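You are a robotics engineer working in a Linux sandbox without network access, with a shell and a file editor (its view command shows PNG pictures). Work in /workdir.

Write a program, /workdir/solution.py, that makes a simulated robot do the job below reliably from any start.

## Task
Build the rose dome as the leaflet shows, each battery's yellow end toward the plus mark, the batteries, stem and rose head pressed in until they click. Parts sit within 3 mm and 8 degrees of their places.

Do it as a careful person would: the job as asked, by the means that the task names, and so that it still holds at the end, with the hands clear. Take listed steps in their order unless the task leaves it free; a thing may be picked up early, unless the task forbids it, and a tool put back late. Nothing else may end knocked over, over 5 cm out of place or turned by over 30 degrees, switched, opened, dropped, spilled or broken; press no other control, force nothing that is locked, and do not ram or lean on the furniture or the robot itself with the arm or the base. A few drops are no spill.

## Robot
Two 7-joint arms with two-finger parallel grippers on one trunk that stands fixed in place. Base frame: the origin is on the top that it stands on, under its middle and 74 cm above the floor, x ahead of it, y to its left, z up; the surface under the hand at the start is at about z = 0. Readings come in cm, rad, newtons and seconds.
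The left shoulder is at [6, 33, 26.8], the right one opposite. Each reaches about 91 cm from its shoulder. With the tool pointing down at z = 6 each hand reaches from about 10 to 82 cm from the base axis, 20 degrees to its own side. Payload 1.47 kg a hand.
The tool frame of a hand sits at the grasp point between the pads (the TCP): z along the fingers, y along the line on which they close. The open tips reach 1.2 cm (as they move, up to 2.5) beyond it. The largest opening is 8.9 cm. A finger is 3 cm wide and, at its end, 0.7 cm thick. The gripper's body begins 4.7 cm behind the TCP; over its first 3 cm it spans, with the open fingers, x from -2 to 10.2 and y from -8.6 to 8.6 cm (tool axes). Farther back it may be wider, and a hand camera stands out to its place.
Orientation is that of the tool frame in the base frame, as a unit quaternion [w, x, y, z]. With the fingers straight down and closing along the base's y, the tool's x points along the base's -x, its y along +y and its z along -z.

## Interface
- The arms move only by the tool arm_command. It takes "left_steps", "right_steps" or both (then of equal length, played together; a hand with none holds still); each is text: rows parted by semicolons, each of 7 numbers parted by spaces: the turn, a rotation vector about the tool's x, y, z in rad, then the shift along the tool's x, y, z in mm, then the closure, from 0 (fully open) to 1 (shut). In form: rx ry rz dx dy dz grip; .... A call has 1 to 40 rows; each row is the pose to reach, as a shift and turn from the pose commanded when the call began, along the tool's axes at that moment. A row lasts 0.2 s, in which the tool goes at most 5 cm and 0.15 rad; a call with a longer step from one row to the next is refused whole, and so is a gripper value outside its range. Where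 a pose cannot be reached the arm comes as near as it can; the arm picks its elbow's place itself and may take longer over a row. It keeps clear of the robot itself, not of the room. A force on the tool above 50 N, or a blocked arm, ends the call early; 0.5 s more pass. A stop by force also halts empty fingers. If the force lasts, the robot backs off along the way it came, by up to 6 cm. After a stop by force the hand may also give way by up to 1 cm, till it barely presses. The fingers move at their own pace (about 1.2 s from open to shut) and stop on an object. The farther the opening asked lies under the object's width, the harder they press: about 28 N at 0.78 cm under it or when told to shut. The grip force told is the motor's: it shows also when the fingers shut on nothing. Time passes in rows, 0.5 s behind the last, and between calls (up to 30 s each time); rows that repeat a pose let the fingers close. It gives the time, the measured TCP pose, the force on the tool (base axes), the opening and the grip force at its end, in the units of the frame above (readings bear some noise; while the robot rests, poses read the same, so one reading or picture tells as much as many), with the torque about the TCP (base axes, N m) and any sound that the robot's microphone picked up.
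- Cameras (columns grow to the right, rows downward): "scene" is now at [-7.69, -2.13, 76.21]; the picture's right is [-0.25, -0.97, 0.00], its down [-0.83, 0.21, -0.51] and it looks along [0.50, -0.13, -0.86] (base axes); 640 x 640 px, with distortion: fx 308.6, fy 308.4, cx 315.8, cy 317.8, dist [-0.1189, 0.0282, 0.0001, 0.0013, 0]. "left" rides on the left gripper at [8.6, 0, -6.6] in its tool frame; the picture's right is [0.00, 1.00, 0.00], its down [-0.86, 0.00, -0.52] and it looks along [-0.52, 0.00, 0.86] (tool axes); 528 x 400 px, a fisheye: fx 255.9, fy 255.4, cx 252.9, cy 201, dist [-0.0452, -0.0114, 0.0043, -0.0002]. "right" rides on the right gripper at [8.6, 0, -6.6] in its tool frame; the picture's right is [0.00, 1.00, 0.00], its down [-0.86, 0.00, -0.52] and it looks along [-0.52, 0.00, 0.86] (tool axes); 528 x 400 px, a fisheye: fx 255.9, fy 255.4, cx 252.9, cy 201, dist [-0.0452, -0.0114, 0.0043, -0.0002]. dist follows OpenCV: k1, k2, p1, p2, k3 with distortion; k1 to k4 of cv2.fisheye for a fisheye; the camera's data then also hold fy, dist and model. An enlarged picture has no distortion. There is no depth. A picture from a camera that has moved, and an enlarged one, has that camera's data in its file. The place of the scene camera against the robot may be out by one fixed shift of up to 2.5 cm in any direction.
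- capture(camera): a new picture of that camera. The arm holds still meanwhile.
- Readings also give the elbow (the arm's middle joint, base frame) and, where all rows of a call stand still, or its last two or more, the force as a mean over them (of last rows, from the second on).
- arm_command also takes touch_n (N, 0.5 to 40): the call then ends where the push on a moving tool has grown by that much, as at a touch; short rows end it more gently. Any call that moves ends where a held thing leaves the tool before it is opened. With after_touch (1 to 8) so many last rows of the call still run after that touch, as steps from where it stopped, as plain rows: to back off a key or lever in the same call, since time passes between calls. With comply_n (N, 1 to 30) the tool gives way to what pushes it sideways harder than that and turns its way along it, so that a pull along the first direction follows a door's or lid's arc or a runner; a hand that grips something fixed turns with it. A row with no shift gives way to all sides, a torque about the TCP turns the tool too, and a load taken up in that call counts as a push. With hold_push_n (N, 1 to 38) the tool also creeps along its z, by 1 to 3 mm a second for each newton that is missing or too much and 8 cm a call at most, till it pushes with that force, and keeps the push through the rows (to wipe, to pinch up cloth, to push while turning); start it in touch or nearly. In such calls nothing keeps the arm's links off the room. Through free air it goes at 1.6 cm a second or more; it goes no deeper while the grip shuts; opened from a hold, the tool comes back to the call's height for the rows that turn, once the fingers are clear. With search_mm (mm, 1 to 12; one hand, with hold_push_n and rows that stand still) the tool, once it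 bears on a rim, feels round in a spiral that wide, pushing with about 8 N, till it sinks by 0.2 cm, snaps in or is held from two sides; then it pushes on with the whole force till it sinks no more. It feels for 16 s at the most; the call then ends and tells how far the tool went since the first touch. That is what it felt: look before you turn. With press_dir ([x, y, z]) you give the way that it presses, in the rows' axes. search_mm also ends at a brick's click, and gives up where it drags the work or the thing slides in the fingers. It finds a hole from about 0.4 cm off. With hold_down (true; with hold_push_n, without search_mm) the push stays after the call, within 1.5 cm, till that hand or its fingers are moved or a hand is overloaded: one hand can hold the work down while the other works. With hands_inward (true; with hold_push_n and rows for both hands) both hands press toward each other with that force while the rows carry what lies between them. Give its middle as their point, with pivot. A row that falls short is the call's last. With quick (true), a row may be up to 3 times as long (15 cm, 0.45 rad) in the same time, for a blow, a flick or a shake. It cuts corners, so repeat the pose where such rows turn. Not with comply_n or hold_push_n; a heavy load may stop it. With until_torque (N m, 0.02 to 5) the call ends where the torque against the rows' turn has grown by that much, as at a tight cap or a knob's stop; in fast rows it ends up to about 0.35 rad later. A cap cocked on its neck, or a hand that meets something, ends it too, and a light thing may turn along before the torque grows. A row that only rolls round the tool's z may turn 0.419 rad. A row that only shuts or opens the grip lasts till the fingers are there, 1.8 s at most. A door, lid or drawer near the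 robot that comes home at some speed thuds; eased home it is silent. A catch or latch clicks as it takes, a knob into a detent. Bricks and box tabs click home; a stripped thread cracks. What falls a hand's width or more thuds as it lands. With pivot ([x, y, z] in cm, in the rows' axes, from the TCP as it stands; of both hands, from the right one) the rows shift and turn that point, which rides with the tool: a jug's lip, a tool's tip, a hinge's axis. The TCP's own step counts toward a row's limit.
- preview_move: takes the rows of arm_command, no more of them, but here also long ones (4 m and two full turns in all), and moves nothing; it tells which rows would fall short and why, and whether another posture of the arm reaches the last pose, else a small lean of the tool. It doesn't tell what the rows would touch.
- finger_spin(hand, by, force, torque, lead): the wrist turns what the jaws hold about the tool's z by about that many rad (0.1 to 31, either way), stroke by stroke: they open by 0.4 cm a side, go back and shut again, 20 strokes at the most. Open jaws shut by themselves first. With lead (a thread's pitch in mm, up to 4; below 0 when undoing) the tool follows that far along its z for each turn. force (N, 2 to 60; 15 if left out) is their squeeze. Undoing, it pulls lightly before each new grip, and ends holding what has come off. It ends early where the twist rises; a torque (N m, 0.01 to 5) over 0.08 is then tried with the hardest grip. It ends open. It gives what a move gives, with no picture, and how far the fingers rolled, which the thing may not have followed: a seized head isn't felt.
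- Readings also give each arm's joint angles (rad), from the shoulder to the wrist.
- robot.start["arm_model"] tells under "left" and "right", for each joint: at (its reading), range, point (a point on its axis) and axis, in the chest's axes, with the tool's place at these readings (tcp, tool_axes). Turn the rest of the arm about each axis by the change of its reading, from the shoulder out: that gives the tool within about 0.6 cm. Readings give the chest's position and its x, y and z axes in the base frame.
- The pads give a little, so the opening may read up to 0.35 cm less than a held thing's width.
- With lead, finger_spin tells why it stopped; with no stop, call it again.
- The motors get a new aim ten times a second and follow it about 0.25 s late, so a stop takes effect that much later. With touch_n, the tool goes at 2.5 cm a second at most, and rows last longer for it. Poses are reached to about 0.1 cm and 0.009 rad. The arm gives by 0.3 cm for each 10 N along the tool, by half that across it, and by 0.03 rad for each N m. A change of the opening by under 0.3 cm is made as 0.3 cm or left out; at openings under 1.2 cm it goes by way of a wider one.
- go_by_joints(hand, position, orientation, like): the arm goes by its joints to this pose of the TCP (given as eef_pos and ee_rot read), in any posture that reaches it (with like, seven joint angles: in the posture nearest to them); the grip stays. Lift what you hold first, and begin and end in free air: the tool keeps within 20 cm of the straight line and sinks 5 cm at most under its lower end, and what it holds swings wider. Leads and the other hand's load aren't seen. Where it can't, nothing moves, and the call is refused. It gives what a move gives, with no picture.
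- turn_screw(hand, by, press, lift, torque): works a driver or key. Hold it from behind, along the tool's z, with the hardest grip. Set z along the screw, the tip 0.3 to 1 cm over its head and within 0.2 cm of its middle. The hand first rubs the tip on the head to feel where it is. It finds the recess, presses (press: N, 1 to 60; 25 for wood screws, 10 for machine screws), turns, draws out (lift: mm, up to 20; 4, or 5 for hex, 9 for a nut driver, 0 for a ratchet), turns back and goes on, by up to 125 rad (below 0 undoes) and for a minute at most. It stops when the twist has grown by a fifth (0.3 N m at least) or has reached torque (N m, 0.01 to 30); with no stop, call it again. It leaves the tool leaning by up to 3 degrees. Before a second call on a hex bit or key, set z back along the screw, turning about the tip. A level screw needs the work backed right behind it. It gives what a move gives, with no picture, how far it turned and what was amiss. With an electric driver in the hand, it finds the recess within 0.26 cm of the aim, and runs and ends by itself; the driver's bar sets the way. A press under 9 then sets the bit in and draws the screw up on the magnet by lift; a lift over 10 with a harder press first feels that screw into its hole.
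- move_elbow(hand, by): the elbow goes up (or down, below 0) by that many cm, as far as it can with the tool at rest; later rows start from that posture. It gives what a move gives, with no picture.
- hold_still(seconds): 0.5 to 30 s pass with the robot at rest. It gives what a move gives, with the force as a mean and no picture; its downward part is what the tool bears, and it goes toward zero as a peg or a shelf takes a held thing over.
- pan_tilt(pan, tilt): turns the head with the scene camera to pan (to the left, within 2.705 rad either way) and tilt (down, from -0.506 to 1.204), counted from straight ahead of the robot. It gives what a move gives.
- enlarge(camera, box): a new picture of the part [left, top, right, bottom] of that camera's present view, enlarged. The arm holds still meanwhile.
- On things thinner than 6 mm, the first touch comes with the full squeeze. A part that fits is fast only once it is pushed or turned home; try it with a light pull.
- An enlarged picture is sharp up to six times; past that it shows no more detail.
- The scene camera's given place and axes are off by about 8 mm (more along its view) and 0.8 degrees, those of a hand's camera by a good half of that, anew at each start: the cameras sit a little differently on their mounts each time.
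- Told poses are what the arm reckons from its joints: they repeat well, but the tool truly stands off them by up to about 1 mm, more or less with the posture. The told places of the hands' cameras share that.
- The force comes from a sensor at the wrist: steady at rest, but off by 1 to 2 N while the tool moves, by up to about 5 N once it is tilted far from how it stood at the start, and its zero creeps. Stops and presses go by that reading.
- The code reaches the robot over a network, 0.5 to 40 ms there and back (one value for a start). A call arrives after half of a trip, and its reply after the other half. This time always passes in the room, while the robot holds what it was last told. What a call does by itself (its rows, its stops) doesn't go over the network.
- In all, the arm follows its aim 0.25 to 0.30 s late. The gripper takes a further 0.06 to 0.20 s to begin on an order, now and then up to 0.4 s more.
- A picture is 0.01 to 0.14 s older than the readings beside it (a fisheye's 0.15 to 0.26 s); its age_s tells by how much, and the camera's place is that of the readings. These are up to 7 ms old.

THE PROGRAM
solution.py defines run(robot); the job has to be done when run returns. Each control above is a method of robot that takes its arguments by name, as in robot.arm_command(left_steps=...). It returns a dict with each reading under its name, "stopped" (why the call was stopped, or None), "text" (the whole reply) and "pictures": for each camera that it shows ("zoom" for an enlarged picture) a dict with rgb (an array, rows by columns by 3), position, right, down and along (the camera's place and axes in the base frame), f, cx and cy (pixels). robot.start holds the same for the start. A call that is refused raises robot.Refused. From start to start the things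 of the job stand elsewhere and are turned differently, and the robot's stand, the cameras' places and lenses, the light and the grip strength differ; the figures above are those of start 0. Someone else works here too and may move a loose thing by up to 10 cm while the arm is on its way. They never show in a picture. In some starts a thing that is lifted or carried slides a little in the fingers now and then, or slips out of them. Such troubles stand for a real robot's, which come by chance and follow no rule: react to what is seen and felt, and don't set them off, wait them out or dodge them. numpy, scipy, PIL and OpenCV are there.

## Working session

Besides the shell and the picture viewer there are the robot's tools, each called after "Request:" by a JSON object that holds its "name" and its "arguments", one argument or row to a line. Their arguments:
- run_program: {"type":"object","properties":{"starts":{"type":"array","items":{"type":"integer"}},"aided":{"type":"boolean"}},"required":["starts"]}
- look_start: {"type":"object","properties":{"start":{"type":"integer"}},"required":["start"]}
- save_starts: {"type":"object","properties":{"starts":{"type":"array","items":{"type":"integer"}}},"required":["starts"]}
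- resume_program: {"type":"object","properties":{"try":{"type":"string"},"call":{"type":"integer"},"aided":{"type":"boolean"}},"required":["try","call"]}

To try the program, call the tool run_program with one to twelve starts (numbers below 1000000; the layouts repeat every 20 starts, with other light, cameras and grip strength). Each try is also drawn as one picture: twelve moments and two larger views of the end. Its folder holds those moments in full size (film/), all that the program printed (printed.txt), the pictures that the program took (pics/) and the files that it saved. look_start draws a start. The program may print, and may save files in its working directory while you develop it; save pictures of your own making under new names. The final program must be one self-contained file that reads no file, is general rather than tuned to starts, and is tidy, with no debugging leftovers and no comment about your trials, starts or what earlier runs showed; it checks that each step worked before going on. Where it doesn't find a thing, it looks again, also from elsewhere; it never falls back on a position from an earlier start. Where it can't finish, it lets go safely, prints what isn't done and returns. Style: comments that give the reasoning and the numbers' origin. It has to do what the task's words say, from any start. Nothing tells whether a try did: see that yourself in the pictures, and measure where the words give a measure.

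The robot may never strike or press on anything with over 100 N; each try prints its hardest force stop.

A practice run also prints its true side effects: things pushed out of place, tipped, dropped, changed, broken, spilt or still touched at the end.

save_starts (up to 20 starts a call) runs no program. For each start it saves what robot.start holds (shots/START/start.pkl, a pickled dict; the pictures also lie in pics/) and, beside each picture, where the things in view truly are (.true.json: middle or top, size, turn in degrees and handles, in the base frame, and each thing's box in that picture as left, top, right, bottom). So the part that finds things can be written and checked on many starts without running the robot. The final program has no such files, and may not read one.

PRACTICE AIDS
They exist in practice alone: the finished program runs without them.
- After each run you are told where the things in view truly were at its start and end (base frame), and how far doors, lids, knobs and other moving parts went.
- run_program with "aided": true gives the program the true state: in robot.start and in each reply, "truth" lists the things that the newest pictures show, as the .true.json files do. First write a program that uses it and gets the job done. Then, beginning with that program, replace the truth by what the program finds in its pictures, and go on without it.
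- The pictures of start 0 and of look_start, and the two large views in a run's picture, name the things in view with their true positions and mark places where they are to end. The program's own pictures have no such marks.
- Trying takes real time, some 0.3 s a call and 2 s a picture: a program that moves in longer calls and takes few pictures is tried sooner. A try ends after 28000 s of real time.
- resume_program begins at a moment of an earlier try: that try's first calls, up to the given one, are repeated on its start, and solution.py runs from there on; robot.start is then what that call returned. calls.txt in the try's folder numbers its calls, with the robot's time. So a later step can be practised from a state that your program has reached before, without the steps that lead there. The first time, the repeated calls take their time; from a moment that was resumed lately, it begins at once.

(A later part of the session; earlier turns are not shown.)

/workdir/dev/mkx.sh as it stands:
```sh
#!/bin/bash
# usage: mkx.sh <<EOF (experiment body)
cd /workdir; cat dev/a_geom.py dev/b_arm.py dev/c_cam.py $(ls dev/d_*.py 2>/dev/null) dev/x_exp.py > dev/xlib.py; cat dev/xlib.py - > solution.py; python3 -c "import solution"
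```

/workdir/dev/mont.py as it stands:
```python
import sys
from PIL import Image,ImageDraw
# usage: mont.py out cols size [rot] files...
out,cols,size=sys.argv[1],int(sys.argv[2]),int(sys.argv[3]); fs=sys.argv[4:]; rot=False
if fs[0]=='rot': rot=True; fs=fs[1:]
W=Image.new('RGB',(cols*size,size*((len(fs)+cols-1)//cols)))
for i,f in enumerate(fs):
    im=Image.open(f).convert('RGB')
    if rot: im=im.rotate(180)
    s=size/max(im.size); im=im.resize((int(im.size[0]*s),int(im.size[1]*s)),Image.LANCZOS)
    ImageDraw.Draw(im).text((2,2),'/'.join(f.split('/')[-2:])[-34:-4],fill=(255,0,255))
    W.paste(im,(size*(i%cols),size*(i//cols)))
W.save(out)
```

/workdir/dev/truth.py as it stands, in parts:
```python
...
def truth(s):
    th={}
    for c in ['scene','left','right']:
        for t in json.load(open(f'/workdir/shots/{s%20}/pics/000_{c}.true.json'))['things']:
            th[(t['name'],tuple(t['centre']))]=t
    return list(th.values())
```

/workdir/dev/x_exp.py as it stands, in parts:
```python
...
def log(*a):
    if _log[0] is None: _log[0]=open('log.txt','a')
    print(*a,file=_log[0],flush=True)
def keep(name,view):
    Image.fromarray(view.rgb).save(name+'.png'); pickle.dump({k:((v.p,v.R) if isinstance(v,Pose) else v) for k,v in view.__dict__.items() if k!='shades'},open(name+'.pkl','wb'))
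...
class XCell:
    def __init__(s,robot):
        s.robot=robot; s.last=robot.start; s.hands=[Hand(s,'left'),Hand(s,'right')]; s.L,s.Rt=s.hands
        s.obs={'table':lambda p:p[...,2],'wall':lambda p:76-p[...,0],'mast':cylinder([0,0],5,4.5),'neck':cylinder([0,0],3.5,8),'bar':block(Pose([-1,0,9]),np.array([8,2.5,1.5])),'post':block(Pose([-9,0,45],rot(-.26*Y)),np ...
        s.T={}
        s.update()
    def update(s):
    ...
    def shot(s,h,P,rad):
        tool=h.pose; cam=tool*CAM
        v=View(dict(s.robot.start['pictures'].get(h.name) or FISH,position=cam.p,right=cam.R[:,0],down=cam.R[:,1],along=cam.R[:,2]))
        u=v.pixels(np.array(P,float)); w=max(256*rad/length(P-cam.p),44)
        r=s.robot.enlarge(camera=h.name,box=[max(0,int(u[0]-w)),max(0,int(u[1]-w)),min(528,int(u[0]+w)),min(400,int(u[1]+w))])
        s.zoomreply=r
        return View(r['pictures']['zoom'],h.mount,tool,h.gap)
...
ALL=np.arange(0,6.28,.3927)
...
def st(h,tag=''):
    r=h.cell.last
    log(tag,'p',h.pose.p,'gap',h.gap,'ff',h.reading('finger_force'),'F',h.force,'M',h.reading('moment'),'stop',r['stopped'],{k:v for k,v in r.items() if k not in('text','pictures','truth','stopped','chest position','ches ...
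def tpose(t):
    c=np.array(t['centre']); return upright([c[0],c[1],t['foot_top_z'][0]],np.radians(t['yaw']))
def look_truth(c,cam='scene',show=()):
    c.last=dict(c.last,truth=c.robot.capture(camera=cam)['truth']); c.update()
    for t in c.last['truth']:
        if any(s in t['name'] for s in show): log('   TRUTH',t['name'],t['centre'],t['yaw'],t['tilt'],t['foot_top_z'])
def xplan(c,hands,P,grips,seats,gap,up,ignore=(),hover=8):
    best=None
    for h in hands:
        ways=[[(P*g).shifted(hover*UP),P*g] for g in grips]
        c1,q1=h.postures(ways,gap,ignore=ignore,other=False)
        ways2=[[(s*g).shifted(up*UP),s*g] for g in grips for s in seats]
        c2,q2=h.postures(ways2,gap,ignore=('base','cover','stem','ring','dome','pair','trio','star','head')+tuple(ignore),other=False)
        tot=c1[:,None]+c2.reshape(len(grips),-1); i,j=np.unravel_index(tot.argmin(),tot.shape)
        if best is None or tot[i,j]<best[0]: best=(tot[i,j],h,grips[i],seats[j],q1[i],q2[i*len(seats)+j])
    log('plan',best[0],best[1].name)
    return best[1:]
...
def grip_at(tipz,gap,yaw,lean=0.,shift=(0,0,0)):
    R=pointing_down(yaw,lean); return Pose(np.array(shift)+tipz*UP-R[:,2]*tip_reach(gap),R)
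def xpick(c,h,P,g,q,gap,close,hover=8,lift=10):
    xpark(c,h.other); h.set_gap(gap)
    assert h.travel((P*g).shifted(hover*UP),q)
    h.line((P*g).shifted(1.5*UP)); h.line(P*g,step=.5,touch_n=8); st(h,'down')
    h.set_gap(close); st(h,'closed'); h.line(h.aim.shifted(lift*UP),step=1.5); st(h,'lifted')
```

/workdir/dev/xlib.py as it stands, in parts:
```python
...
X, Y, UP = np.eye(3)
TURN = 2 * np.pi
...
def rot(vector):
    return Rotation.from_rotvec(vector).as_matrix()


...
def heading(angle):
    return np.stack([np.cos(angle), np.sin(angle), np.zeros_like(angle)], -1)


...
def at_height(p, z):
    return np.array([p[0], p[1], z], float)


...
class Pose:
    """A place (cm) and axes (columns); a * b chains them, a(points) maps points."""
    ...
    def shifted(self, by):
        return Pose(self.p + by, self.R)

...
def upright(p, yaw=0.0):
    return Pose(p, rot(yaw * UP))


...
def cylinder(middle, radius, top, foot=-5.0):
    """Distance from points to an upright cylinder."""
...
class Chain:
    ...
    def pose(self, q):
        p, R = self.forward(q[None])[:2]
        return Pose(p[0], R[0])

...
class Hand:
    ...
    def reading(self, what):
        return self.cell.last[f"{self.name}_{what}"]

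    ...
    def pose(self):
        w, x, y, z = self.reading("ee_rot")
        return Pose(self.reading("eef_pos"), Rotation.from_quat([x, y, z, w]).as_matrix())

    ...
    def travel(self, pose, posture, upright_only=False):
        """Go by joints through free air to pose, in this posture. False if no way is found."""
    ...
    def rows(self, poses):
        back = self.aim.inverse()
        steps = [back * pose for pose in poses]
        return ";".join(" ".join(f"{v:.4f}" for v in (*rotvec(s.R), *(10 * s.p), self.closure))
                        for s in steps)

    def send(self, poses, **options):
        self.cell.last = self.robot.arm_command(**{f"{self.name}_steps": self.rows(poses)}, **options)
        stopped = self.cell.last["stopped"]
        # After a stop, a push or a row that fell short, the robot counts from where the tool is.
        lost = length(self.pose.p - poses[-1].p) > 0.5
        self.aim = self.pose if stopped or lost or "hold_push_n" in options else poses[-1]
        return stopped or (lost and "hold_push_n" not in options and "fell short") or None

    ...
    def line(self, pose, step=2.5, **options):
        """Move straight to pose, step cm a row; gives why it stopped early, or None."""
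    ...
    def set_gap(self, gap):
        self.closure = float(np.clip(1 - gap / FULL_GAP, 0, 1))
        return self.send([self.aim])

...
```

```bash
cd /workdir; cat runs/012_start7/log.txt; python3 dev/mont.py /tmp/m.png 3 420 rot runs/012_start7/b*.png
```

```text
dict_keys(['base', 'cover', 'ring', 'pair', 'trio', 'star', 'dome', 'bow', 'battery0', 'battery1', 'stem', 'head', 'board', 'leaflet', 'rest'])
plan inf left
down p [ 36.59 -23.27   8.84] gap 3.04 ff 0.0 F [-0.9  0.4  1.2] M [-0.08, -0.16, 0.0] stop stopped in row 3 (left hand): the force on the tool changed by as much as was asked; the commanded pose now lies on the row's line, as far along as the tool got {'clock': 14.3, 'stops so far': 1, 'stopped in row 3 (left hand)': "the force on the tool changed by as much as was asked; the commanded pose now lies on the row's line, as far along as the tool got"}
closed p [ 36.6  -23.29   8.85] gap 0.0 ff 20.7 F [ 0.4 -0.4  2.1] M [-0.05, -0.1, -0.02] stop None {'clock': 15.6, 'stops so far': 1}
lifted p [ 36.66 -23.26  18.77] gap 0.0 ff 20.1 F [-0.2 -0.3 -0.2] M [0.05, -0.04, 0.01] stop None {'clock': 17.6, 'stops so far': 1}
touch p [38.11 -6.68  5.15] gap 0.0 ff 22.5 F [-0.1  0.3  1.7] M [0.03, 0.04, 0.0] stop None {'clock': 25.1, 'stops so far': 1}
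above seat [ 0.009 -0.029 -0.227]
push10 p [38.12 -6.68  5.14] gap 0.0 ff 22.0 F [-3.5  4.1 11. ] M [0.13, 0.05, 0.01] stop None {'clock': 26.9, 'stops so far': 1}
above seat [ 0.019 -0.029 -0.237]
push20 p [38.12 -6.69  5.14] gap 0.0 ff 22.2 F [-6.1  7.5 19. ] M [0.24, 0.19, 0.03] stop None {'clock': 28.5, 'stops so far': 1}
above seat [ 0.019 -0.039 -0.237]
push30 p [38.13 -6.69  5.14] gap 0.0 ff 21.9 F [-9.7 11.9 29.7] M [0.27, 0.27, 0.03] stop None {'clock': 30.1, 'stops so far': 1}
above seat [ 0.029 -0.039 -0.237]
push38 p [38.13 -6.69  5.13] gap 0.0 ff 22.2 F [-12.7  15.5  37.8] M [0.34, 0.32, 0.01] stop None {'clock': 31.6, 'stops so far': 1}
above seat [ 0.029 -0.039 -0.247]
clock: 31.6
left_eef_pos: [38.13, -6.69, 5.13]
left_ee_rot: [-0.001, -0.608, 0.794, 0.001]
left_wrist_force: [-12.7, 15.5, 37.8]
left_mean force: [-12.43, 15.09, 36.93]
left_moment: [0.34, 0.32, 0.01]
left_finger_gap: 0.0
left_finger_force: 22.2
left_joint angles: [0.817, 0.398, 0.075, 2.073, -0.045, 0.674, -0.913]
left_elbow: [16.8, 20.9, 51.81]
right_eef_pos: [-4.0, -73.95, 38.03]
right_ee_rot: [0.001, 0.924, 0.384, 0.0]
right_wrist_force: [-0.1, 0.0, 0.1]
right_mean force: [-0.06, 0.01, -0.02]
right_moment: [-0.01, -0.02, -0.01]
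right_finger_gap: 8.87
right_finger_force: 0.0
right_joint angles: [-1.714, -0.18, -0.086, 1.796, -0.014, 1.524, -2.585]
right_elbow: [5.59, -32.9, 56.59]
left joints allow a turn about the tool's z of: [2.793, -4.712]
chest position: [-0.03, -0.01, 26.81]
chest axes: [[1.0, 0.0, 0.0005], [0.0, 1.0, -0.0001], [-0.0005, 0.0001, 1.0]]
head pan, tilt: [-0.103, 1.03]
stops so far: 1
open p [38.27 -6.66  5.24] gap 1.91 ff 0.0 F [ 2.4 -1.1  0.7] M [0.02, -0.01, 0.02] stop None {'clock': 34.5, 'stops so far': 1}
up p [38.04 -6.61 11.35] gap 2.0 ff 0.1 F [-0.2 -0.3 -0.2] M [0.04, -0.03, 0.0] stop None {'clock': 35.9, 'stops so far': 1}
   TRUTH marble dome base [35.1, -5.8, 3.2] -105.0 0 [0.0, 6.4]
   TRUTH battery [35.4, -21.6, 0.7] -40.0 0 [0.0, 1.5]
   TRUTH battery [61.9, 25.4, 0.7] 120.0 0 [0.0, 1.5]
   TRUTH battery rest [16.1, -0.3, 0.6] -87.0 0 [0.0, 1.3]
plan 1.4620946580023892 left
down p [61.87 25.35  2.73] gap 2.99 ff 0.0 F [-0.5 -0.2  0.3] M [0.03, -0.07, 0.01] stop None {'clock': 44.9, 'stops so far': 1}
closed p [61.86 25.36  2.74] gap 1.45 ff 27.8 F [-0.1  0.   0.2] M [-0.01, -0.02, 0.01] stop None {'clock': 46.3, 'stops so far': 1}
lifted p [61.88 25.42 12.74] gap 1.45 ff 27.8 F [ 0.2  0.1 -0.1] M [-0.01, 0.03, 0.01] stop None {'clock': 48.2, 'stops so far': 1}
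touch p [32.65 -5.23  8.15] gap 1.45 ff 28.0 F [-0.4  0.8  1.8] M [-0.04, -0.03, 0.01] stop stopped in row 3 (left hand): the force on the tool changed by as much as was asked; the commanded pose now lies on the row's line, as far along as the tool got {'clock': 54.9, 'stops so far': 1, 'stopped in row 3 (left hand)': "the force on the tool changed by as much as was asked; the commanded pose now lies on the row's line, as far along as the tool got"}
above seat [ 0.151 -0.081  2.773]
push10 p [32.65 -5.25  8.15] gap 1.45 ff 27.9 F [-2.6  4.9 10.6] M [0.01, -0.18, 0.09] stop None {'clock': 56.7, 'stops so far': 1}
above seat [ 0.151 -0.101  2.773]
push20 p [32.65 -5.26  8.14] gap 1.45 ff 27.5 F [-5.3  7.  18.7] M [-0.03, -0.29, 0.15] stop None {'clock': 58.3, 'stops so far': 1}
above seat [ 0.151 -0.111  2.763]
push30 p [32.64 -5.27  8.12] gap 1.45 ff 27.7 F [-9.6 12.  29.3] M [0.02, -0.48, 0.22] stop None {'clock': 59.9, 'stops so far': 1}
above seat [ 0.141 -0.121  2.743]
push38 p [32.64 -5.27  8.11] gap 1.45 ff 28.2 F [-12.5  16.2  37.8] M [0.07, -0.53, 0.23] stop None {'clock': 61.5, 'stops so far': 1}
above seat [ 0.141 -0.121  2.733]
clock: 61.5
left_eef_pos: [32.64, -5.27, 8.11]
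left_ee_rot: [0.008, -0.612, 0.791, -0.008]
left_wrist_force: [-12.5, 16.2, 37.8]
left_mean force: [-12.14, 15.98, 36.94]
left_moment: [0.07, -0.53, 0.23]
left_finger_gap: 1.45
left_finger_force: 28.2
left_joint angles: [0.925, 0.204, 0.044, 2.258, -0.038, 0.663, -0.829]
left_elbow: [12.49, 24.0, 54.39]
right_eef_pos: [-4.0, -73.95, 38.03]
right_ee_rot: [0.001, 0.924, 0.384, 0.0]
right_wrist_force: [0.0, 0.0, 0.0]
right_mean force: [-0.04, 0.08, -0.02]
right_moment: [0.0, 0.0, -0.01]
right_finger_gap: 8.87
right_finger_force: 0.0
right_joint angles: [-1.714, -0.18, -0.086, 1.796, -0.014, 1.524, -2.585]
right_elbow: [5.59, -32.9, 56.59]
left joints allow a turn about the tool's z of: [2.967, -4.712]
chest position: [-0.03, -0.01, 26.81]
chest axes: [[1.0, 0.0, 0.0004], [0.0, 1.0, -0.0001], [-0.0004, 0.0001, 1.0]]
head pan, tilt: [-0.103, 1.03]
stops so far: 1
open p [32.64 -5.27  8.11] gap 2.0 ff 0.0 F [-0.4  0.2  0.4] M [-0.02, -0.06, 0.01] stop None {'clock': 64.4, 'stops so far': 1}
up p [32.78 -5.2  14.37] gap 2.0 ff 0.0 F [0.  0.1 0.1] M [-0.02, 0.0, 0.0] stop None {'clock': 65.7, 'stops so far': 1}
   TRUTH marble dome base [35.1, -5.8, 3.2] -105.0 0 [0.0, 6.4]
   TRUTH battery [35.4, -21.6, 0.7] -40.0 0 [0.0, 1.5]
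   TRUTH battery [20.7, 4.4, 0.7] -87.0 48 [-0.3, 1.8]
   TRUTH battery rest [16.0, -0.3, 0.6] -86.0 0 [0.0, 1.3]
```

View /workdir/runs/012_start7/film.png

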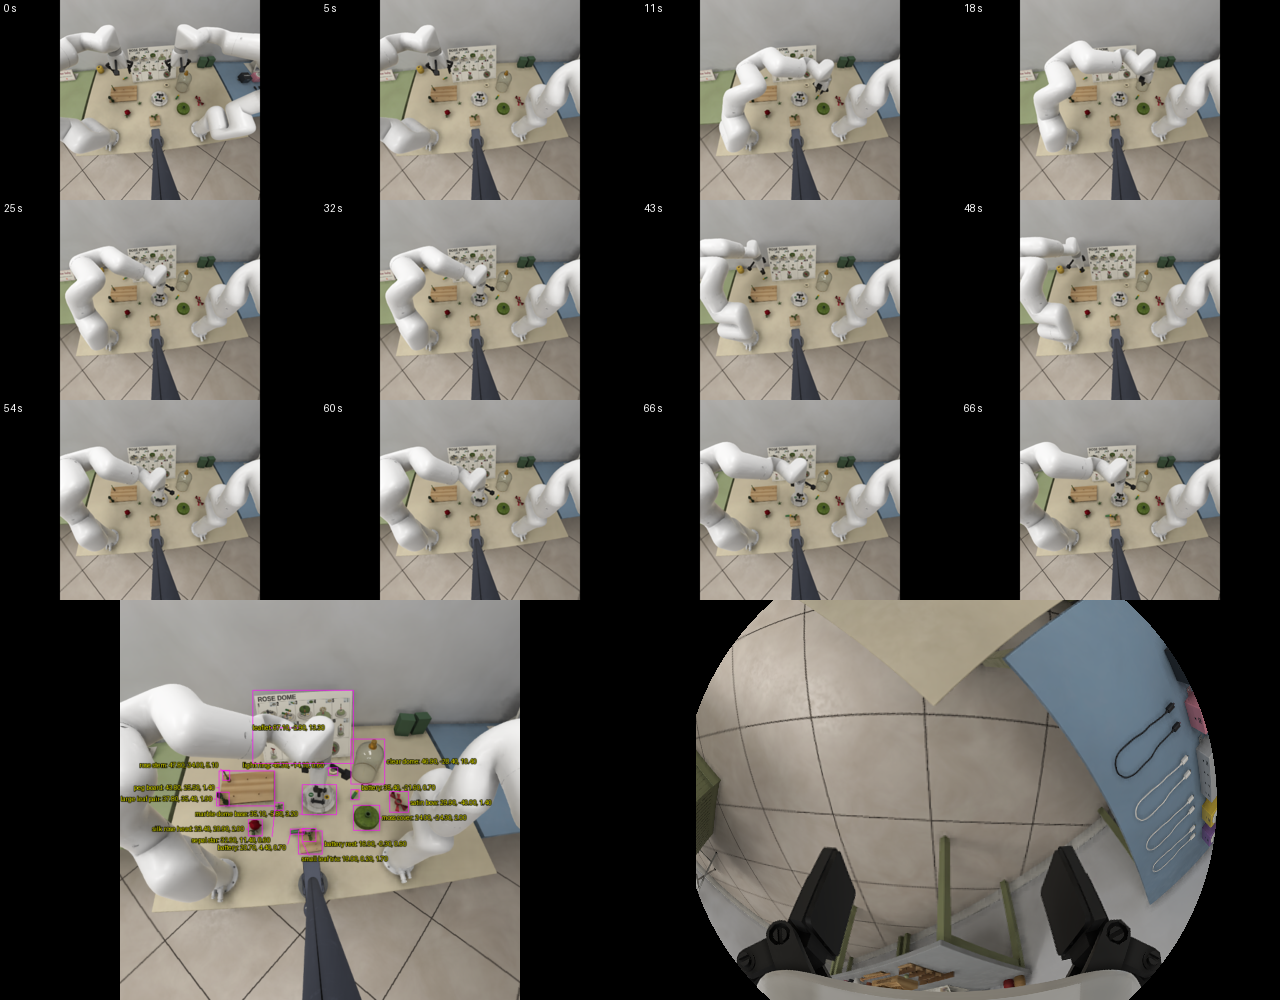

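View /tmp/m.png

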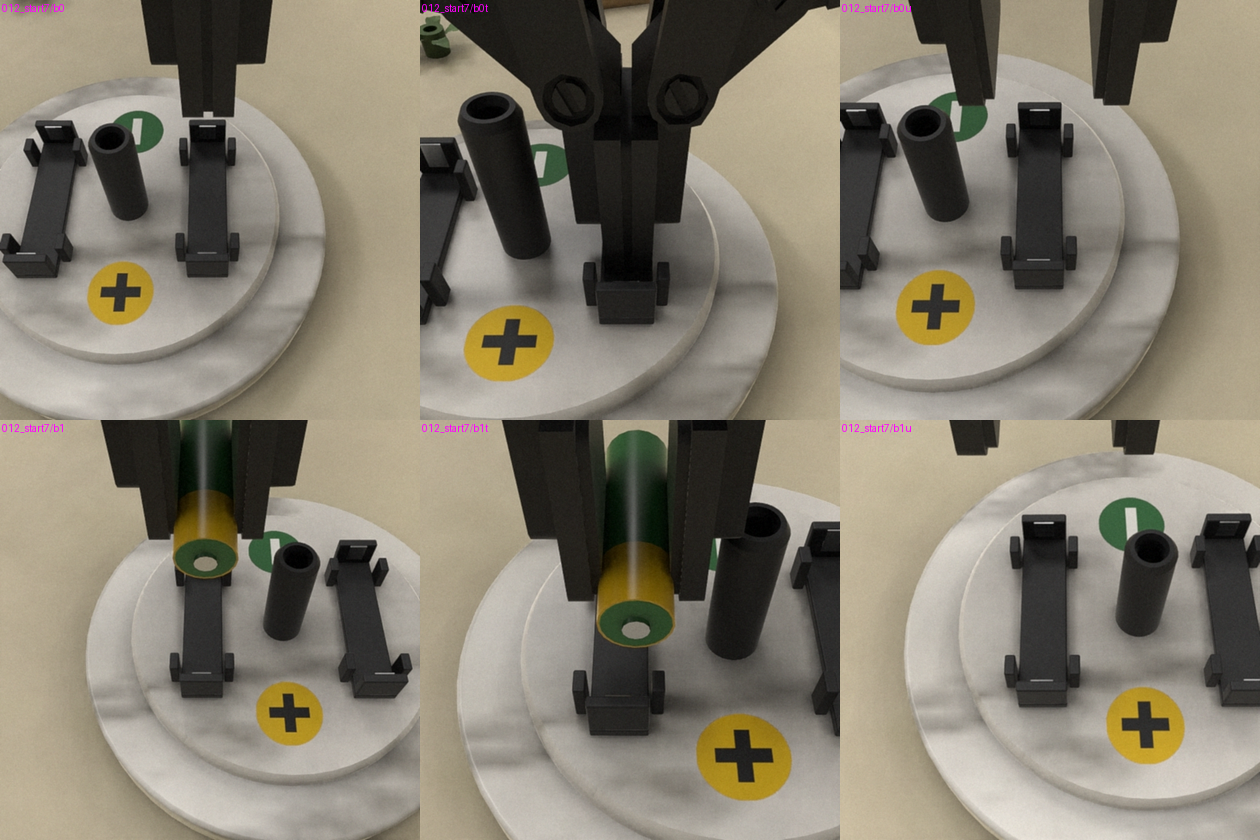

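```bash
cd /workdir; cat >> dev/x_exp.py <<'E'
def xpress(h,limit,ref,zero,step=6):
    out=h.aim.p-h.chain.shoulder; ff=out*[1,1,0]*out[2]/(out[0]**2+out[1]**2)
    for i in range(14):
        felt=h.force-zero
        if felt[2]>limit-2: break
        dz=min(step,limit-felt[2])*.03
        h.send([h.aim.shifted(-dz*UP+dz*ff+.01*felt*[1,1,0])]) if False else None
        to=h.aim.shifted(-dz*UP+dz*ff+.01*felt*[1,1,0]); h.cell.last=h.robot.arm_command(**{f'{h.name}_steps':h.rows([to])}); h.aim=to
        r=h.cell.last
        log('   press aim',h.aim.p-ref,'at',h.pose.p-ref,'F',h.force-zero,'M',h.reading('moment'),h.gap,r['stopped'],[l for l in r['text'].split('\n') if 'click' in l or 'sound' in l])
        if r['stopped']: h.aim=h.pose; break
        if 'click' in r['text']: log([k for k in r if not k.startswith(('left','right'))]); return True
    return False
def xrelax(h):
    to=Pose(h.pose.p,h.aim.R); h.cell.last=h.robot.arm_command(**{f'{h.name}_steps':h.rows([to])}); h.aim=to; st(h,'relaxed')
E
sed -i "s/    log('plan',best\[0\],best\[1\].name)/    log('plan',best[0],best[1].name); assert np.isfinite(best[0])/" dev/x_exp.py
dev/mkx.sh <<'E'
def run(robot):
    c=XCell(robot); B=tpose(c.T['base']); log(c.T.keys())
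    for k,y in enumerate((2.9,-2.9)):
        n=f'battery{k}'; P=tpose(c.T[n]); P.p[2]=.725
        grips=[grip_at(.25-.725,1.45,a) for a in (0,np.pi)]
        seat=B*Pose([0,y,2.63+.725],rot(-np.sign(y)*.2*X))
        h,g,seat,q1,q2=xplan(c,c.hands,P,grips,[seat],3,6,ignore=[n])
        xpick(c,h,P,g,q1,3.0,0); c.obs.pop(n)
        T=seat*g
        assert h.travel(T.shifted(6*UP),q2); keep(f'b{k}',h.shot(seat.p,7))
        h.line(T.shifted(2*UP)); zero=h.force; h.line(T.shifted(-.3*UP),step=.2,touch_n=3); st(h,'touch'); log('above seat',h.pose.p-T.p)
        keep(f'b{k}t',h.shot(seat.p,5))
        xpress(h,42,T.p,zero,4); xrelax(h)
        h.set_gap(2.2); st(h,'open'); h.line(h.aim.shifted(-8*h.aim.axis)); st(h,'up'); keep(f'b{k}u',h.shot(seat.p,6))
        T0=dict(c.T); look_truth(c,h.name,['battery','base']); c.T=T0
E
```

```text
(no output)
```

Request:
{"name": "run_program", "arguments": {
  "starts": [12],
  "aided": true
}}

```text
start 12: the program ran to its end; ended at 89 s after 69 calls; force stops 0; side effects: none; picture: runs/013_start12/film.png
truly, at the start (base frame, cm): marble dome base middle [23.3, -11.5, 3.2], turned -33.0 degrees; moss cover middle [28.0, -29.6, 2.0], turned 85.0 degrees; light ring middle [52.2, 5.1, 0.6], turned 32.0 degrees; large leaf pair middle [43.2, 26.8, 1.9], turned -110.0 degrees; small leaf trio middle [39.5, 9.9, 0.9], turned -174.0 degrees; sepal star middle [40.8, -6.4, 0.6], turned -170.0 degrees; clear dome middle [43.8, -21.6, 10.4], turned 104.0 degrees; satin bow middle [18.9, -43.7, 1.4], turned 53.0 degrees; battery middle [17.5, 4.8, 0.7], turned 174.0 degrees; battery middle [36.1, 4.0, 0.7], turned -179.0 degrees; rose stem middle [50.1, 38.5, 5.1], turned -79.0 degrees; silk rose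 head middle [28.9, 28.4, 2.0], turned 141.0 degrees; peg board middle [47.8, 29.4, 1.4], turned -79.0 degrees; battery rest middle [28.3, 9.5, 0.6], turned -90.0 degrees; leaflet middle [67.5, -9.4, 13.3], turned -92.0 degrees
truly, at the end (base frame, cm): marble dome base middle [23.3, -11.5, 3.2], turned -33.0 degrees; moss cover middle [28.0, -29.6, 2.0], turned 85.0 degrees; light ring middle [52.2, 5.1, 0.6], turned 32.0 degrees; large leaf pair middle [43.2, 26.8, 1.9], turned -110.0 degrees; small leaf trio middle [39.5, 9.9, 0.9], turned -174.0 degrees; sepal star middle [40.8, -6.4, 0.6], turned -170.0 degrees; clear dome middle [43.8, -21.6, 10.4], turned 104.0 degrees; satin bow middle [18.9, -43.7, 1.4], turned 53.0 degrees; battery middle [24.9, -9.1, 3.4], turned -33.0 degrees; battery middle [21.7, -13.9, 3.4], turned -33.0 degrees; rose stem middle [50.1, 38.5, 5.1], turned -79.0 degrees; silk rose head middle [28.9, 28.4, 2.0], turned 141.0 degrees; battery rest middle [28.3, 9.5, 0.6], turned -90.0 degrees
```

```bash
cd /workdir; d=$(ls -d runs/* | tail -1); cut -c1-190 $d/log.txt; python3 dev/mont.py /tmp/m.png 3 360 rot $d/b*.png
```

```text
dict_keys(['base', 'cover', 'ring', 'pair', 'trio', 'star', 'dome', 'bow', 'battery0', 'battery1', 'stem', 'head', 'board', 'rest', 'leaflet'])
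plan 0.8677874142278497 right
down p [17.47  4.76  2.76] gap 3.04 ff 0.1 F [ 0.2 -0.1  0.6] M [0.01, 0.04, 0.02] stop None {'clock': 14.2}
closed p [17.47  4.75  2.76] gap 1.44 ff 28.2 F [ 0.1 -0.2  0.4] M [0.0, 0.03, 0.02] stop None {'clock': 15.6}
lifted p [17.44  4.75 12.76] gap 1.44 ff 27.5 F [ 0.1  0.2 -0.5] M [-0.03, 0.04, 0.0] stop None {'clock': 17.6}
touch p [25.15 -8.67  5.98] gap 1.44 ff 27.9 F [ 0.9  0.8 -1.2] M [0.0, 0.02, 0.01] stop stopped in row 9 (right hand): the force on the tool changed by as much as was asked; the commanded p
above seat [0.052 0.061 0.643]
   press aim [0.008 0.002 0.523] at [0.032 0.041 0.693] F [2.6 0.6 1.7] M [-0.01, 0.02, 0.0] 1.44 None []
   press aim [-0.016 -0.055  0.403] at [0.032 0.031 0.693] F [2.  1.7 3.4] M [0.0, 0.02, -0.01] 1.44 None []
   press aim [-0.046 -0.101  0.283] at [0.032 0.031 0.653] F [1.5 1.5 5.2] M [-0.07, 0.05, 0.01] 1.44 None []
   press aim [-0.081 -0.15   0.163] at [0.062 0.031 0.573] F [1.1 2.1 6.2] M [0.06, 0.06, 0.0] 1.44 None []
   press aim [-0.12  -0.192  0.043] at [0.052 0.031 0.573] F [2.9 1.2 7.7] M [-0.05, 0.06, 0.03] 1.44 None []
   press aim [-0.141 -0.244 -0.077] at [0.022 0.021 0.363] F [3.4 3.4 5.1] M [0.04, 0.03, -0.01] 1.44 None []
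   press aim [-0.157 -0.273 -0.197] at [0.042 0.001 0.303] F [3.3 3.3 6.3] M [0.04, 0.05, -0.01] 1.44 None []
   press aim [-0.174 -0.304 -0.317] at [0.032 0.001 0.153] F [3.7 4.2 4.7] M [0.06, 0.02, -0.05] 1.44 None []
   press aim [-0.186 -0.325 -0.437] at [0.032 0.001 0.133] F [2.8 4.6 8.3] M [0.07, 0.05, -0.07] 1.44 None []
   press aim [-0.208 -0.342 -0.557] at [0.032 0.011 0.093] F [ 2.2  4.3 10.3] M [0.03, 0.03, -0.05] 1.44 None []
   press aim [-0.236 -0.363 -0.677] at [0.032 0.011 0.093] F [ 3.7  2.  13.8] M [0.01, 0.07, -0.02] 1.44 None []
   press aim [-0.249 -0.406 -0.797] at [0.032 0.011 0.093] F [ 3.   0.9 16.4] M [0.01, 0.11, -0.01] 1.44 None []
   press aim [-0.269 -0.461 -0.917] at [0.032 0.011 0.093] F [ 2.3  1.8 18.5] M [0.03, 0.1, -0.02] 1.44 None []
   press aim [-0.296 -0.506 -1.037] at [0.032 0.011 0.093] F [ 1.6  1.4 21.6] M [-0.06, 0.09, -0.01] 1.44 None []
relaxed p [25.08 -8.73  5.43] gap 1.44 ff 28.0 F [ 2.9  2.6 -4.8] M [0.03, 0.0, 0.03] stop None {'clock': 38.1}
open p [25.12 -8.67  5.47] gap 2.2 ff 0.1 F [1.6 2.1 0. ] M [-0.03, 0.05, 0.0] stop None {'clock': 39.9}
up p [25.93 -7.45 13.33] gap 2.2 ff 0.0 F [ 0.3  0.  -0.5] M [-0.02, 0.05, 0.01] stop None {'clock': 41.3}
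   TRUTH marble dome base [23.3, -11.5, 3.2] -33.0 0 [0.0, 6.4]
   TRUTH battery [24.8, -9.1, 3.4] -33.0 16 [2.5, 4.3]
   TRUTH battery [36.1, 4.0, 0.7] -179.0 0 [0.0, 1.5]
   TRUTH battery rest [28.3, 9.5, 0.6] -90.0 0 [0.0, 1.3]
plan 2.5734487885407864 left
down p [36.15  3.95  2.77] gap 3.0 ff 0.0 F [-0.3  0.1  0.1] M [-0.02, -0.04, 0.01] stop None {'clock': 61.5}
closed p [36.14  3.94  2.76] gap 1.44 ff 27.9 F [-0.2  0.1  0.3] M [-0.03, -0.03, 0.01] stop None {'clock': 62.8}
lifted p [36.05  3.98 12.79] gap 1.44 ff 28.2 F [-0.2 -0.2 -0.3] M [0.03, -0.03, 0.0] stop None {'clock': 64.8}
touch p [ 21.42 -14.29   5.99] gap 1.44 ff 28.1 F [-0.8 -0.7 -1.1] M [-0.02, -0.06, 0.0] stop stopped in row 9 (left hand): the force on the tool changed by as much as was asked; the command
above seat [-0.082 -0.021  0.653]
   press aim [-0.1    0.019  0.533] at [-0.072 -0.021  0.653] F [-2.1 -1.7 -0.5] M [-0.02, -0.01, 0.0] 1.44 None []
   press aim [-0.137  0.05   0.413] at [-0.072 -0.021  0.653] F [-1.4 -0.8  3.5] M [0.01, 0.0, -0.03] 1.44 None []
   press aim [-0.166  0.089  0.293] at [-0.072 -0.021  0.643] F [-1.7  0.4  5.6] M [0.01, -0.02, 0.0] 1.44 None []
   press aim [-0.199  0.141  0.173] at [-0.072 -0.001  0.603] F [-0.5 -1.4  5.5] M [0.01, -0.05, 0.0] 1.44 None []
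   press aim [-0.22   0.175  0.053] at [-0.072 -0.001  0.603] F [-0.9 -0.2  8.1] M [0.04, -0.04, 0.01] 1.44 None []
   press aim [-0.244  0.22  -0.067] at [-0.072 -0.001  0.483] F [-0.9 -0.8  7. ] M [0.03, -0.06, 0.0] 1.44 None []
   press aim [-0.269  0.26  -0.187] at [-0.082  0.009  0.323] F [ 1.1 -4.7  4. ] M [-0.04, -0.02, -0.01] 1.44 None []
   press aim [-0.273  0.261 -0.307] at [-0.082  0.009  0.323] F [ 0.7 -3.4  6.6] M [-0.03, -0.02, -0.01] 1.44 None []
   press aim [-0.282  0.275 -0.427] at [-0.082 -0.001  0.313] F [ 0.2 -2.2  8.6] M [-0.03, -0.07, -0.02] 1.44 None []
   press aim [-0.295  0.3   -0.547] at [-0.072  0.029  0.113] F [ 0.3 -2.7  7.8] M [0.01, -0.06, 0.0] 1.44 None []
   press aim [-0.308  0.321 -0.667] at [-0.072  0.019  0.113] F [ 0.  -1.5 10.4] M [0.05, -0.03, 0.0] 1.44 None []
   press aim [-0.324  0.354 -0.787] at [-0.072  0.019  0.103] F [-0.2 -0.5 12.4] M [0.13, 0.02, 0.0] 1.44 None []
   press aim [-0.341  0.396 -0.907] at [-0.072  0.029  0.103] F [ 1.  -2.  13.5] M [0.14, 0.08, -0.01] 1.44 None []
   press aim [-0.347  0.424 -1.027] at [-0.072  0.019  0.103] F [ 0.7 -1.2 15.4] M [0.17, 0.07, -0.03] 1.44 None []
relaxed p [ 21.42 -14.22   5.44] gap 1.44 ff 27.4 F [-1.1 -3.7 -3.4] M [-0.12, -0.11, -0.01] stop None {'clock': 85.5}
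open p [ 21.39 -14.27   5.47] gap 2.2 ff 0.0 F [-1.6 -1.6  0.1] M [-0.03, -0.02, 0.0] stop None {'clock': 87.1}
up p [ 20.56 -15.5   13.37] gap 2.2 ff 0.1 F [-0.3  0.   0.2] M [0.01, -0.05, 0.0] stop None {'clock': 88.5}
   TRUTH marble dome base [23.3, -11.5, 3.2] -33.0 0 [0.0, 6.4]
   TRUTH battery [24.9, -9.1, 3.4] -33.0 16 [2.5, 4.3]
   TRUTH battery [21.7, -13.9, 3.4] -33.0 11 [2.6, 4.3]
   TRUTH battery rest [28.3, 9.5, 0.6] -90.0 0 [0.0, 1.3]
```

```bash
cd /workdir; tail -22 runs/013_start12/calls.txt | cut -c1-220; cat runs/013_start12/printed.txt | head
```

```text
48 71.2 s arm_command
49 73.6 s arm_command
50 73.6 s enlarge
51 74.6 s arm_command
52 75.4 s arm_command
53 76.1 s arm_command
54 76.9 s arm_command
55 77.7 s arm_command
56 78.5 s arm_command
57 79.3 s arm_command
58 80.0 s arm_command
59 80.8 s arm_command
60 81.6 s arm_command
61 82.4 s arm_command
62 83.2 s arm_command
63 84.0 s arm_command
64 84.8 s arm_command
65 85.5 s arm_command
66 87.1 s arm_command
67 88.5 s arm_command
68 88.5 s enlarge
69 88.8 s capture
```

View /tmp/m.png

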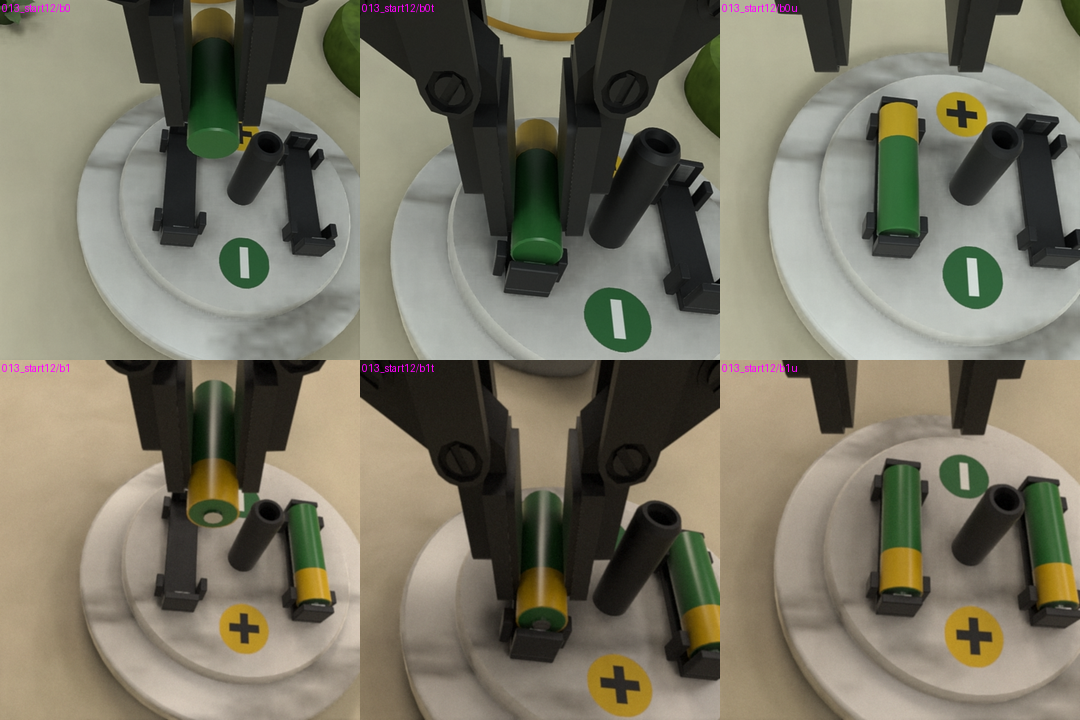

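```bash
cd /workdir; cat > solution.py <<'E'
import numpy as np,os
def run(robot):
    print(list(robot.start.keys()), list(robot.start.get('pictures',{})), os.path.exists('/workdir/shots/0/start.pkl'), os.getcwd())
    for i in range(16):
        r=robot.arm_command(left_steps='0 0 0 0 0 1.3 1')
        print(r['left_eef_pos'],r['left_wrist_force'],[l for l in r['text'].split('\n') if not l.startswith(('left','right','chest','head','clock'))])
        if r['stopped']: break
E
```

```text
(no output)
```

Request:
{"name": "resume_program", "arguments": {
  "try": "013_start12",
  "call": 49,
  "aided": true
}}

```text
start 12: the program ran to its end; ended at 86 s after 16 calls; force stops 0; side effects: rd cell1 is still touched; picture: runs/014_start12/film.png
truly, at the start (base frame, cm): marble dome base middle [23.3, -11.5, 3.2], turned -33.0 degrees; moss cover middle [28.0, -29.6, 2.0], turned 85.0 degrees; light ring middle [52.2, 5.1, 0.6], turned 32.0 degrees; large leaf pair middle [43.2, 26.8, 1.9], turned -110.0 degrees; small leaf trio middle [39.5, 9.9, 0.9], turned -174.0 degrees; sepal star middle [40.8, -6.4, 0.6], turned -170.0 degrees; clear dome middle [43.8, -21.6, 10.4], turned 104.0 degrees; satin bow middle [18.9, -43.7, 1.4], turned 53.0 degrees; battery middle [17.5, 4.8, 0.7], turned 174.0 degrees; battery middle [36.1, 4.0, 0.7], turned -179.0 degrees; rose stem middle [50.1, 38.5, 5.1], turned -79.0 degrees; silk rose head middle [28.9, 28.4, 2.0], turned 141.0 degrees; peg board middle [47.8, 29.4, 1.4], turned -79.0 degrees; battery rest middle [28.3, 9.5, 0.6], turned -90.0 degrees; leaflet middle [67.5, -9.4, 13.3], turned -92.0 degrees
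truly, at the end (base frame, cm): marble dome base middle [23.3, -11.6, 3.2], turned -33.0 degrees; moss cover middle [28.0, -29.6, 2.0], turned 85.0 degrees; light ring middle [52.2, 5.1, 0.6], turned 32.0 degrees; large leaf pair middle [43.2, 26.8, 1.9], turned -110.0 degrees; small leaf trio middle [39.5, 9.9, 0.9], turned -174.0 degrees; sepal star middle [40.8, -6.4, 0.6], turned -170.0 degrees; clear dome middle [43.8, -21.6, 10.4], turned 104.0 degrees; satin bow middle [18.9, -43.7, 1.4], turned 53.0 degrees; battery middle [24.9, -9.2, 3.4], turned -33.0 degrees; battery middle [21.8, -14.0, 3.4], turned -33.0 degrees; rose stem middle [50.1, 38.5, 5.1], turned -79.0 degrees; silk rose head middle [28.9, 28.4, 2.0], turned 141.0 degrees; battery rest middle [28.3, 9.5, 0.6], turned -90.0 degrees
['stopped', 'text', 'clock', 'left_eef_pos', 'left_ee_rot', 'left_wrist_force', 'left_moment', 'left_finger_gap', 'left_finger_force', 'left_joint angles', 'left_elbow', 'right_eef_pos', 'right_ee_rot', 'right_wrist_force', 'right_moment', 'right_finger_gap', 'right_finger_force', 'right_joint angles', 'right_elbow', "left joints allow a turn about the tool's z of", 'chest position', 'chest axes', 'head pan, tilt', 'stopped in row 9 (left hand)', 'truth', 'pictures', 'arm_model'] [] True /workdir/runs/014_start12
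[21.43, -14.29, 5.98] [-2.4, -1.5, -0.4] []
[21.43, -14.29, 5.98] [-3.3, 0.6, 3.7] []
[21.43, -14.3, 5.97] [-3.6, 1.6, 5.7] []
[21.46, -14.3, 5.91] [-3.7, 1.8, 6.2] []
[21.46, -14.3, 5.9] [-4.4, 2.1, 9.2] []
[21.46, -14.29, 5.71] [-4.0, 1.1, 6.5] []
[21.44, -14.27, 5.5] [-3.1, -1.0, 3.1] ['heard: snap']
[21.44, -14.27, 5.49] [-3.9, 0.5, 6.7] []
[21.44, -14.27, 5.49] [-4.1, 1.6, 8.9] []
[21.46, -14.29, 5.43] [-5.5, 1.3, 10.1] []
[21.47, -14.29, 5.43] [-5.9, 2.5, 12.8] []
[21.47, -14.29, 5.43] [-6.6, 4.9, 17.1] []
[21.47, -14.3, 5.43] [-6.9, 6.0, 19.3] []
[21.48, -14.3, 5.43] [-7.2, 5.1, 20.5] []
[21.48, -14.3, 5.43] [-7.4, 6.0, 22.5] []
[21.5, -14.3, 5.34] [-7.7, 7.2, 25.0] []
```

```bash
cd /workdir
python3 - <<'E'
import re
s=open('/workdir/dev/x_exp.py').read()
s=s.replace("        s.robot=robot; s.last=robot.start;","        for n in('left','right'):\n            if n not in robot.start['pictures']:\n                r=robot.capture(camera=n); robot.start['pictures'][n]=r['pictures'][n]\n        s.robot=robot; s.last=robot.start;")
s=s.replace("[l for l in r['text'].split('\\n') if 'click' in l or 'sound' in l]","r.get('heard')").replace("if 'click' in r['text']: log([k for k in r if not k.startswith(('left','right'))]); return True","if r.get('heard'): return True")
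s=s.replace("'stop',r['stopped'],{k:v for k,v in r.items() if k not in('text','pictures','truth','stopped','chest position','chest axes','head pan, tilt') and not k.startswith(('left','right'))})","'stop',(r['stopped'] or '')[:75],{k:v for k,v in r.items() if k not in('text','pictures','truth','stopped','chest position','chest axes','head pan, tilt','clock','stops so far') and not k.startswith(('left','right','stopped'))})")
s+='''
def xtruth(c,start):
    import sys; sys.path.insert(0,'/workdir/dev'); from truth import truth
    c.last=dict(c.last,truth=truth(start)); c.update()
def xplace(c,h,seat,g,q2,up,gap,off=(0,0,0),name='',snap=False,search=True):
    T=(seat*g).shifted(np.array(off))
    assert h.travel(T.shifted((up+2)*UP),q2,True); keep(name+'0',h.shot(seat.p+up*UP,6))
    h.line(T.shifted(up*UP)); zero=h.force
    stop=h.line(T.shifted(-.3*UP),step=.3,touch_n=3); st(h,'touch'); log('above seat',h.pose.p-T.p)
    if h.pose.p[2]-T.p[2]>(1.2 if snap else .3) and search:
        keep(name+'1',h.shot(seat.p+up*UP,4))
        h.send([h.aim]*3,hold_push_n=6,search_mm=4); st(h,'search'); log('above seat',h.pose.p-T.p)
        h.line(Pose(at_height(h.pose.p,T.p[2]-.3),T.R),step=.3,touch_n=3); st(h,'touch'); log('above seat',h.pose.p-T.p)
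    if snap: xpress(h,42,T.p,zero,5); xrelax(h)
    h.set_gap(gap); st(h,'open'); h.line(h.aim.shifted(9*UP)); keep(name+'2',h.shot(seat.p,6))
'''
open('/workdir/dev/x_exp.py','w').write(s)
E
dev/mkx.sh <<'E'
def run(robot):
    c=XCell(robot); xtruth(c,12); B=tpose(c.T['base']); T=dict(c.T)
    for h in c.hands: h.closure=1-h.gap/8.88
    c.obs.pop('battery0'); c.obs.pop('battery1')
    S=lambda z,n:[B*upright([0,0,z],a*TURN/n) for a in range(n)]
    jobs=[('cover',[grip_at(2.95,2.44,a) for a in ALL],4.5,S(2.4,16),4.5,False),
          ('ring',[grip_at(.2,4.3,a) for a in ALL],6,S(5.2,8),2,False),
          ('stem',[grip_at(2.1,.56,a) for a in ALL],3,S(4.8,16),2.3,True),
          ('pair',[grip_at(.3,2.3,a) for a in (0,np.pi)],4.5,S(6.8,2),6.3,False),
          ('trio',[grip_at(.3,4.75,a+k*TURN/3,shift=.78*heading(k*TURN/3)) for a in (np.pi/2,-np.pi/2) for k in range(3)],6.3,S(8.6,3),4.5,False),
          ('star',[grip_at(.3,3.35,a+k*TURN/5,shift=.17*heading(k*TURN/5)) for a in (np.pi/2,-np.pi/2) for k in range(5)],5,S(10.4,5),2.7,False)]
    for n,grips,gap,seats,up,snap in jobs:
        log('=====',n); P=tpose(T[n])
        h,g,seat,q1,q2=xplan(c,c.hands,P,grips,seats,gap,up+2,ignore=[n,'board'])
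        xpick(c,h,P,g,q1,gap,0); c.obs.pop(n); keep(n+'h',h.shot(h.pose([0,0,2]),4))
        xplace(c,h,seat,g,q2,up,gap,name=n,snap=snap)
        c.obs['base']=cylinder(B.p,7,max(6.4,seat.p[2]+2 if n!='stem' else 12.5) if n in('cover','ring') else 12.5)
        obs=dict(c.obs); look_truth(c,h.name,[n,'base']); c.obs=obs
E
```

```text
(no output)
```

Request:
{"name": "resume_program", "arguments": {
  "try": "013_start12",
  "call": 69,
  "aided": true
}}

```text
start 12: the program crashed; ended at 99 s after 9 calls; force stops 0; side effects: rd moss is still touched; picture: runs/015_start12/film.png
truly, at the start (base frame, cm): marble dome base middle [23.3, -11.5, 3.2], turned -33.0 degrees; moss cover middle [28.0, -29.6, 2.0], turned 85.0 degrees; light ring middle [52.2, 5.1, 0.6], turned 32.0 degrees; large leaf pair middle [43.2, 26.8, 1.9], turned -110.0 degrees; small leaf trio middle [39.5, 9.9, 0.9], turned -174.0 degrees; sepal star middle [40.8, -6.4, 0.6], turned -170.0 degrees; clear dome middle [43.8, -21.6, 10.4], turned 104.0 degrees; satin bow middle [18.9, -43.7, 1.4], turned 53.0 degrees; battery middle [17.5, 4.8, 0.7], turned 174.0 degrees; battery middle [36.1, 4.0, 0.7], turned -179.0 degrees; rose stem middle [50.1, 38.5, 5.1], turned -79.0 degrees; silk rose head middle [28.9, 28.4, 2.0], turned 141.0 degrees; peg board middle [47.8, 29.4, 1.4], turned -79.0 degrees; battery rest middle [28.3, 9.5, 0.6], turned -90.0 degrees; leaflet middle [67.5, -9.4, 13.3], turned -92.0 degrees
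truly, at the end (base frame, cm): marble dome base middle [23.3, -11.5, 3.2], turned -33.0 degrees; moss cover middle [28.0, -29.6, 12.0], turned 85.0 degrees; light ring middle [52.2, 5.1, 0.6], turned 32.0 degrees; large leaf pair middle [43.2, 26.8, 1.9], turned -110.0 degrees; small leaf trio middle [39.5, 9.9, 0.9], turned -174.0 degrees; sepal star middle [40.8, -6.4, 0.6], turned -170.0 degrees; clear dome middle [43.8, -21.6, 10.4], turned 104.0 degrees; satin bow middle [18.9, -43.7, 1.4], turned 53.0 degrees; battery middle [24.9, -9.1, 3.4], turned -33.0 degrees; battery middle [21.7, -13.9, 3.4], turned -33.0 degrees; rose stem middle [50.1, 38.5, 5.1], turned -79.0 degrees; silk rose head middle [28.9, 28.4, 2.0], turned 141.0 degrees; battery rest middle [28.3, 9.5, 0.6], turned -90.0 degrees; leaflet middle [67.5, -9.4, 13.3], turned -92.0 degrees
Traceback (most recent call last):
  File "solution.py", line 930, in run
    xplace(c,h,seat,g,q2,up,gap,name=n,snap=snap)
    ~~~~~~^^^^^^^^^^^^^^^^^^^^^^^^^^^^^^^^^^^^^^^
  File "solution.py", line 906, in xplace
    assert h.travel(T.shifted((up+2)*UP),q2,True); keep(name+'0',h.shot(seat.p+up*UP,6))
           ~~~~~~~~^^^^^^^^^^^^^^^^^^^^^^^^^^^^^^
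AssertionError
```

```bash
cd /workdir; d=$(ls -d runs/* | tail -1); cut -c1-260 $d/log.txt | grep -v '^down\|^lifted'; python3 dev/mont.py /tmp/m.png 6 300 rot $(ls -tr $d/*.png | grep -v film)
```

```text
===== cover
plan 0.19868530754303182 left
closed p [ 27.98 -29.61   5.45] gap 2.32 ff 28.6 F [-0.3 -0.2  0.4] M [0.03, -0.03, 0.0] stop  {}
refused left it found no way there; nothing moved
```

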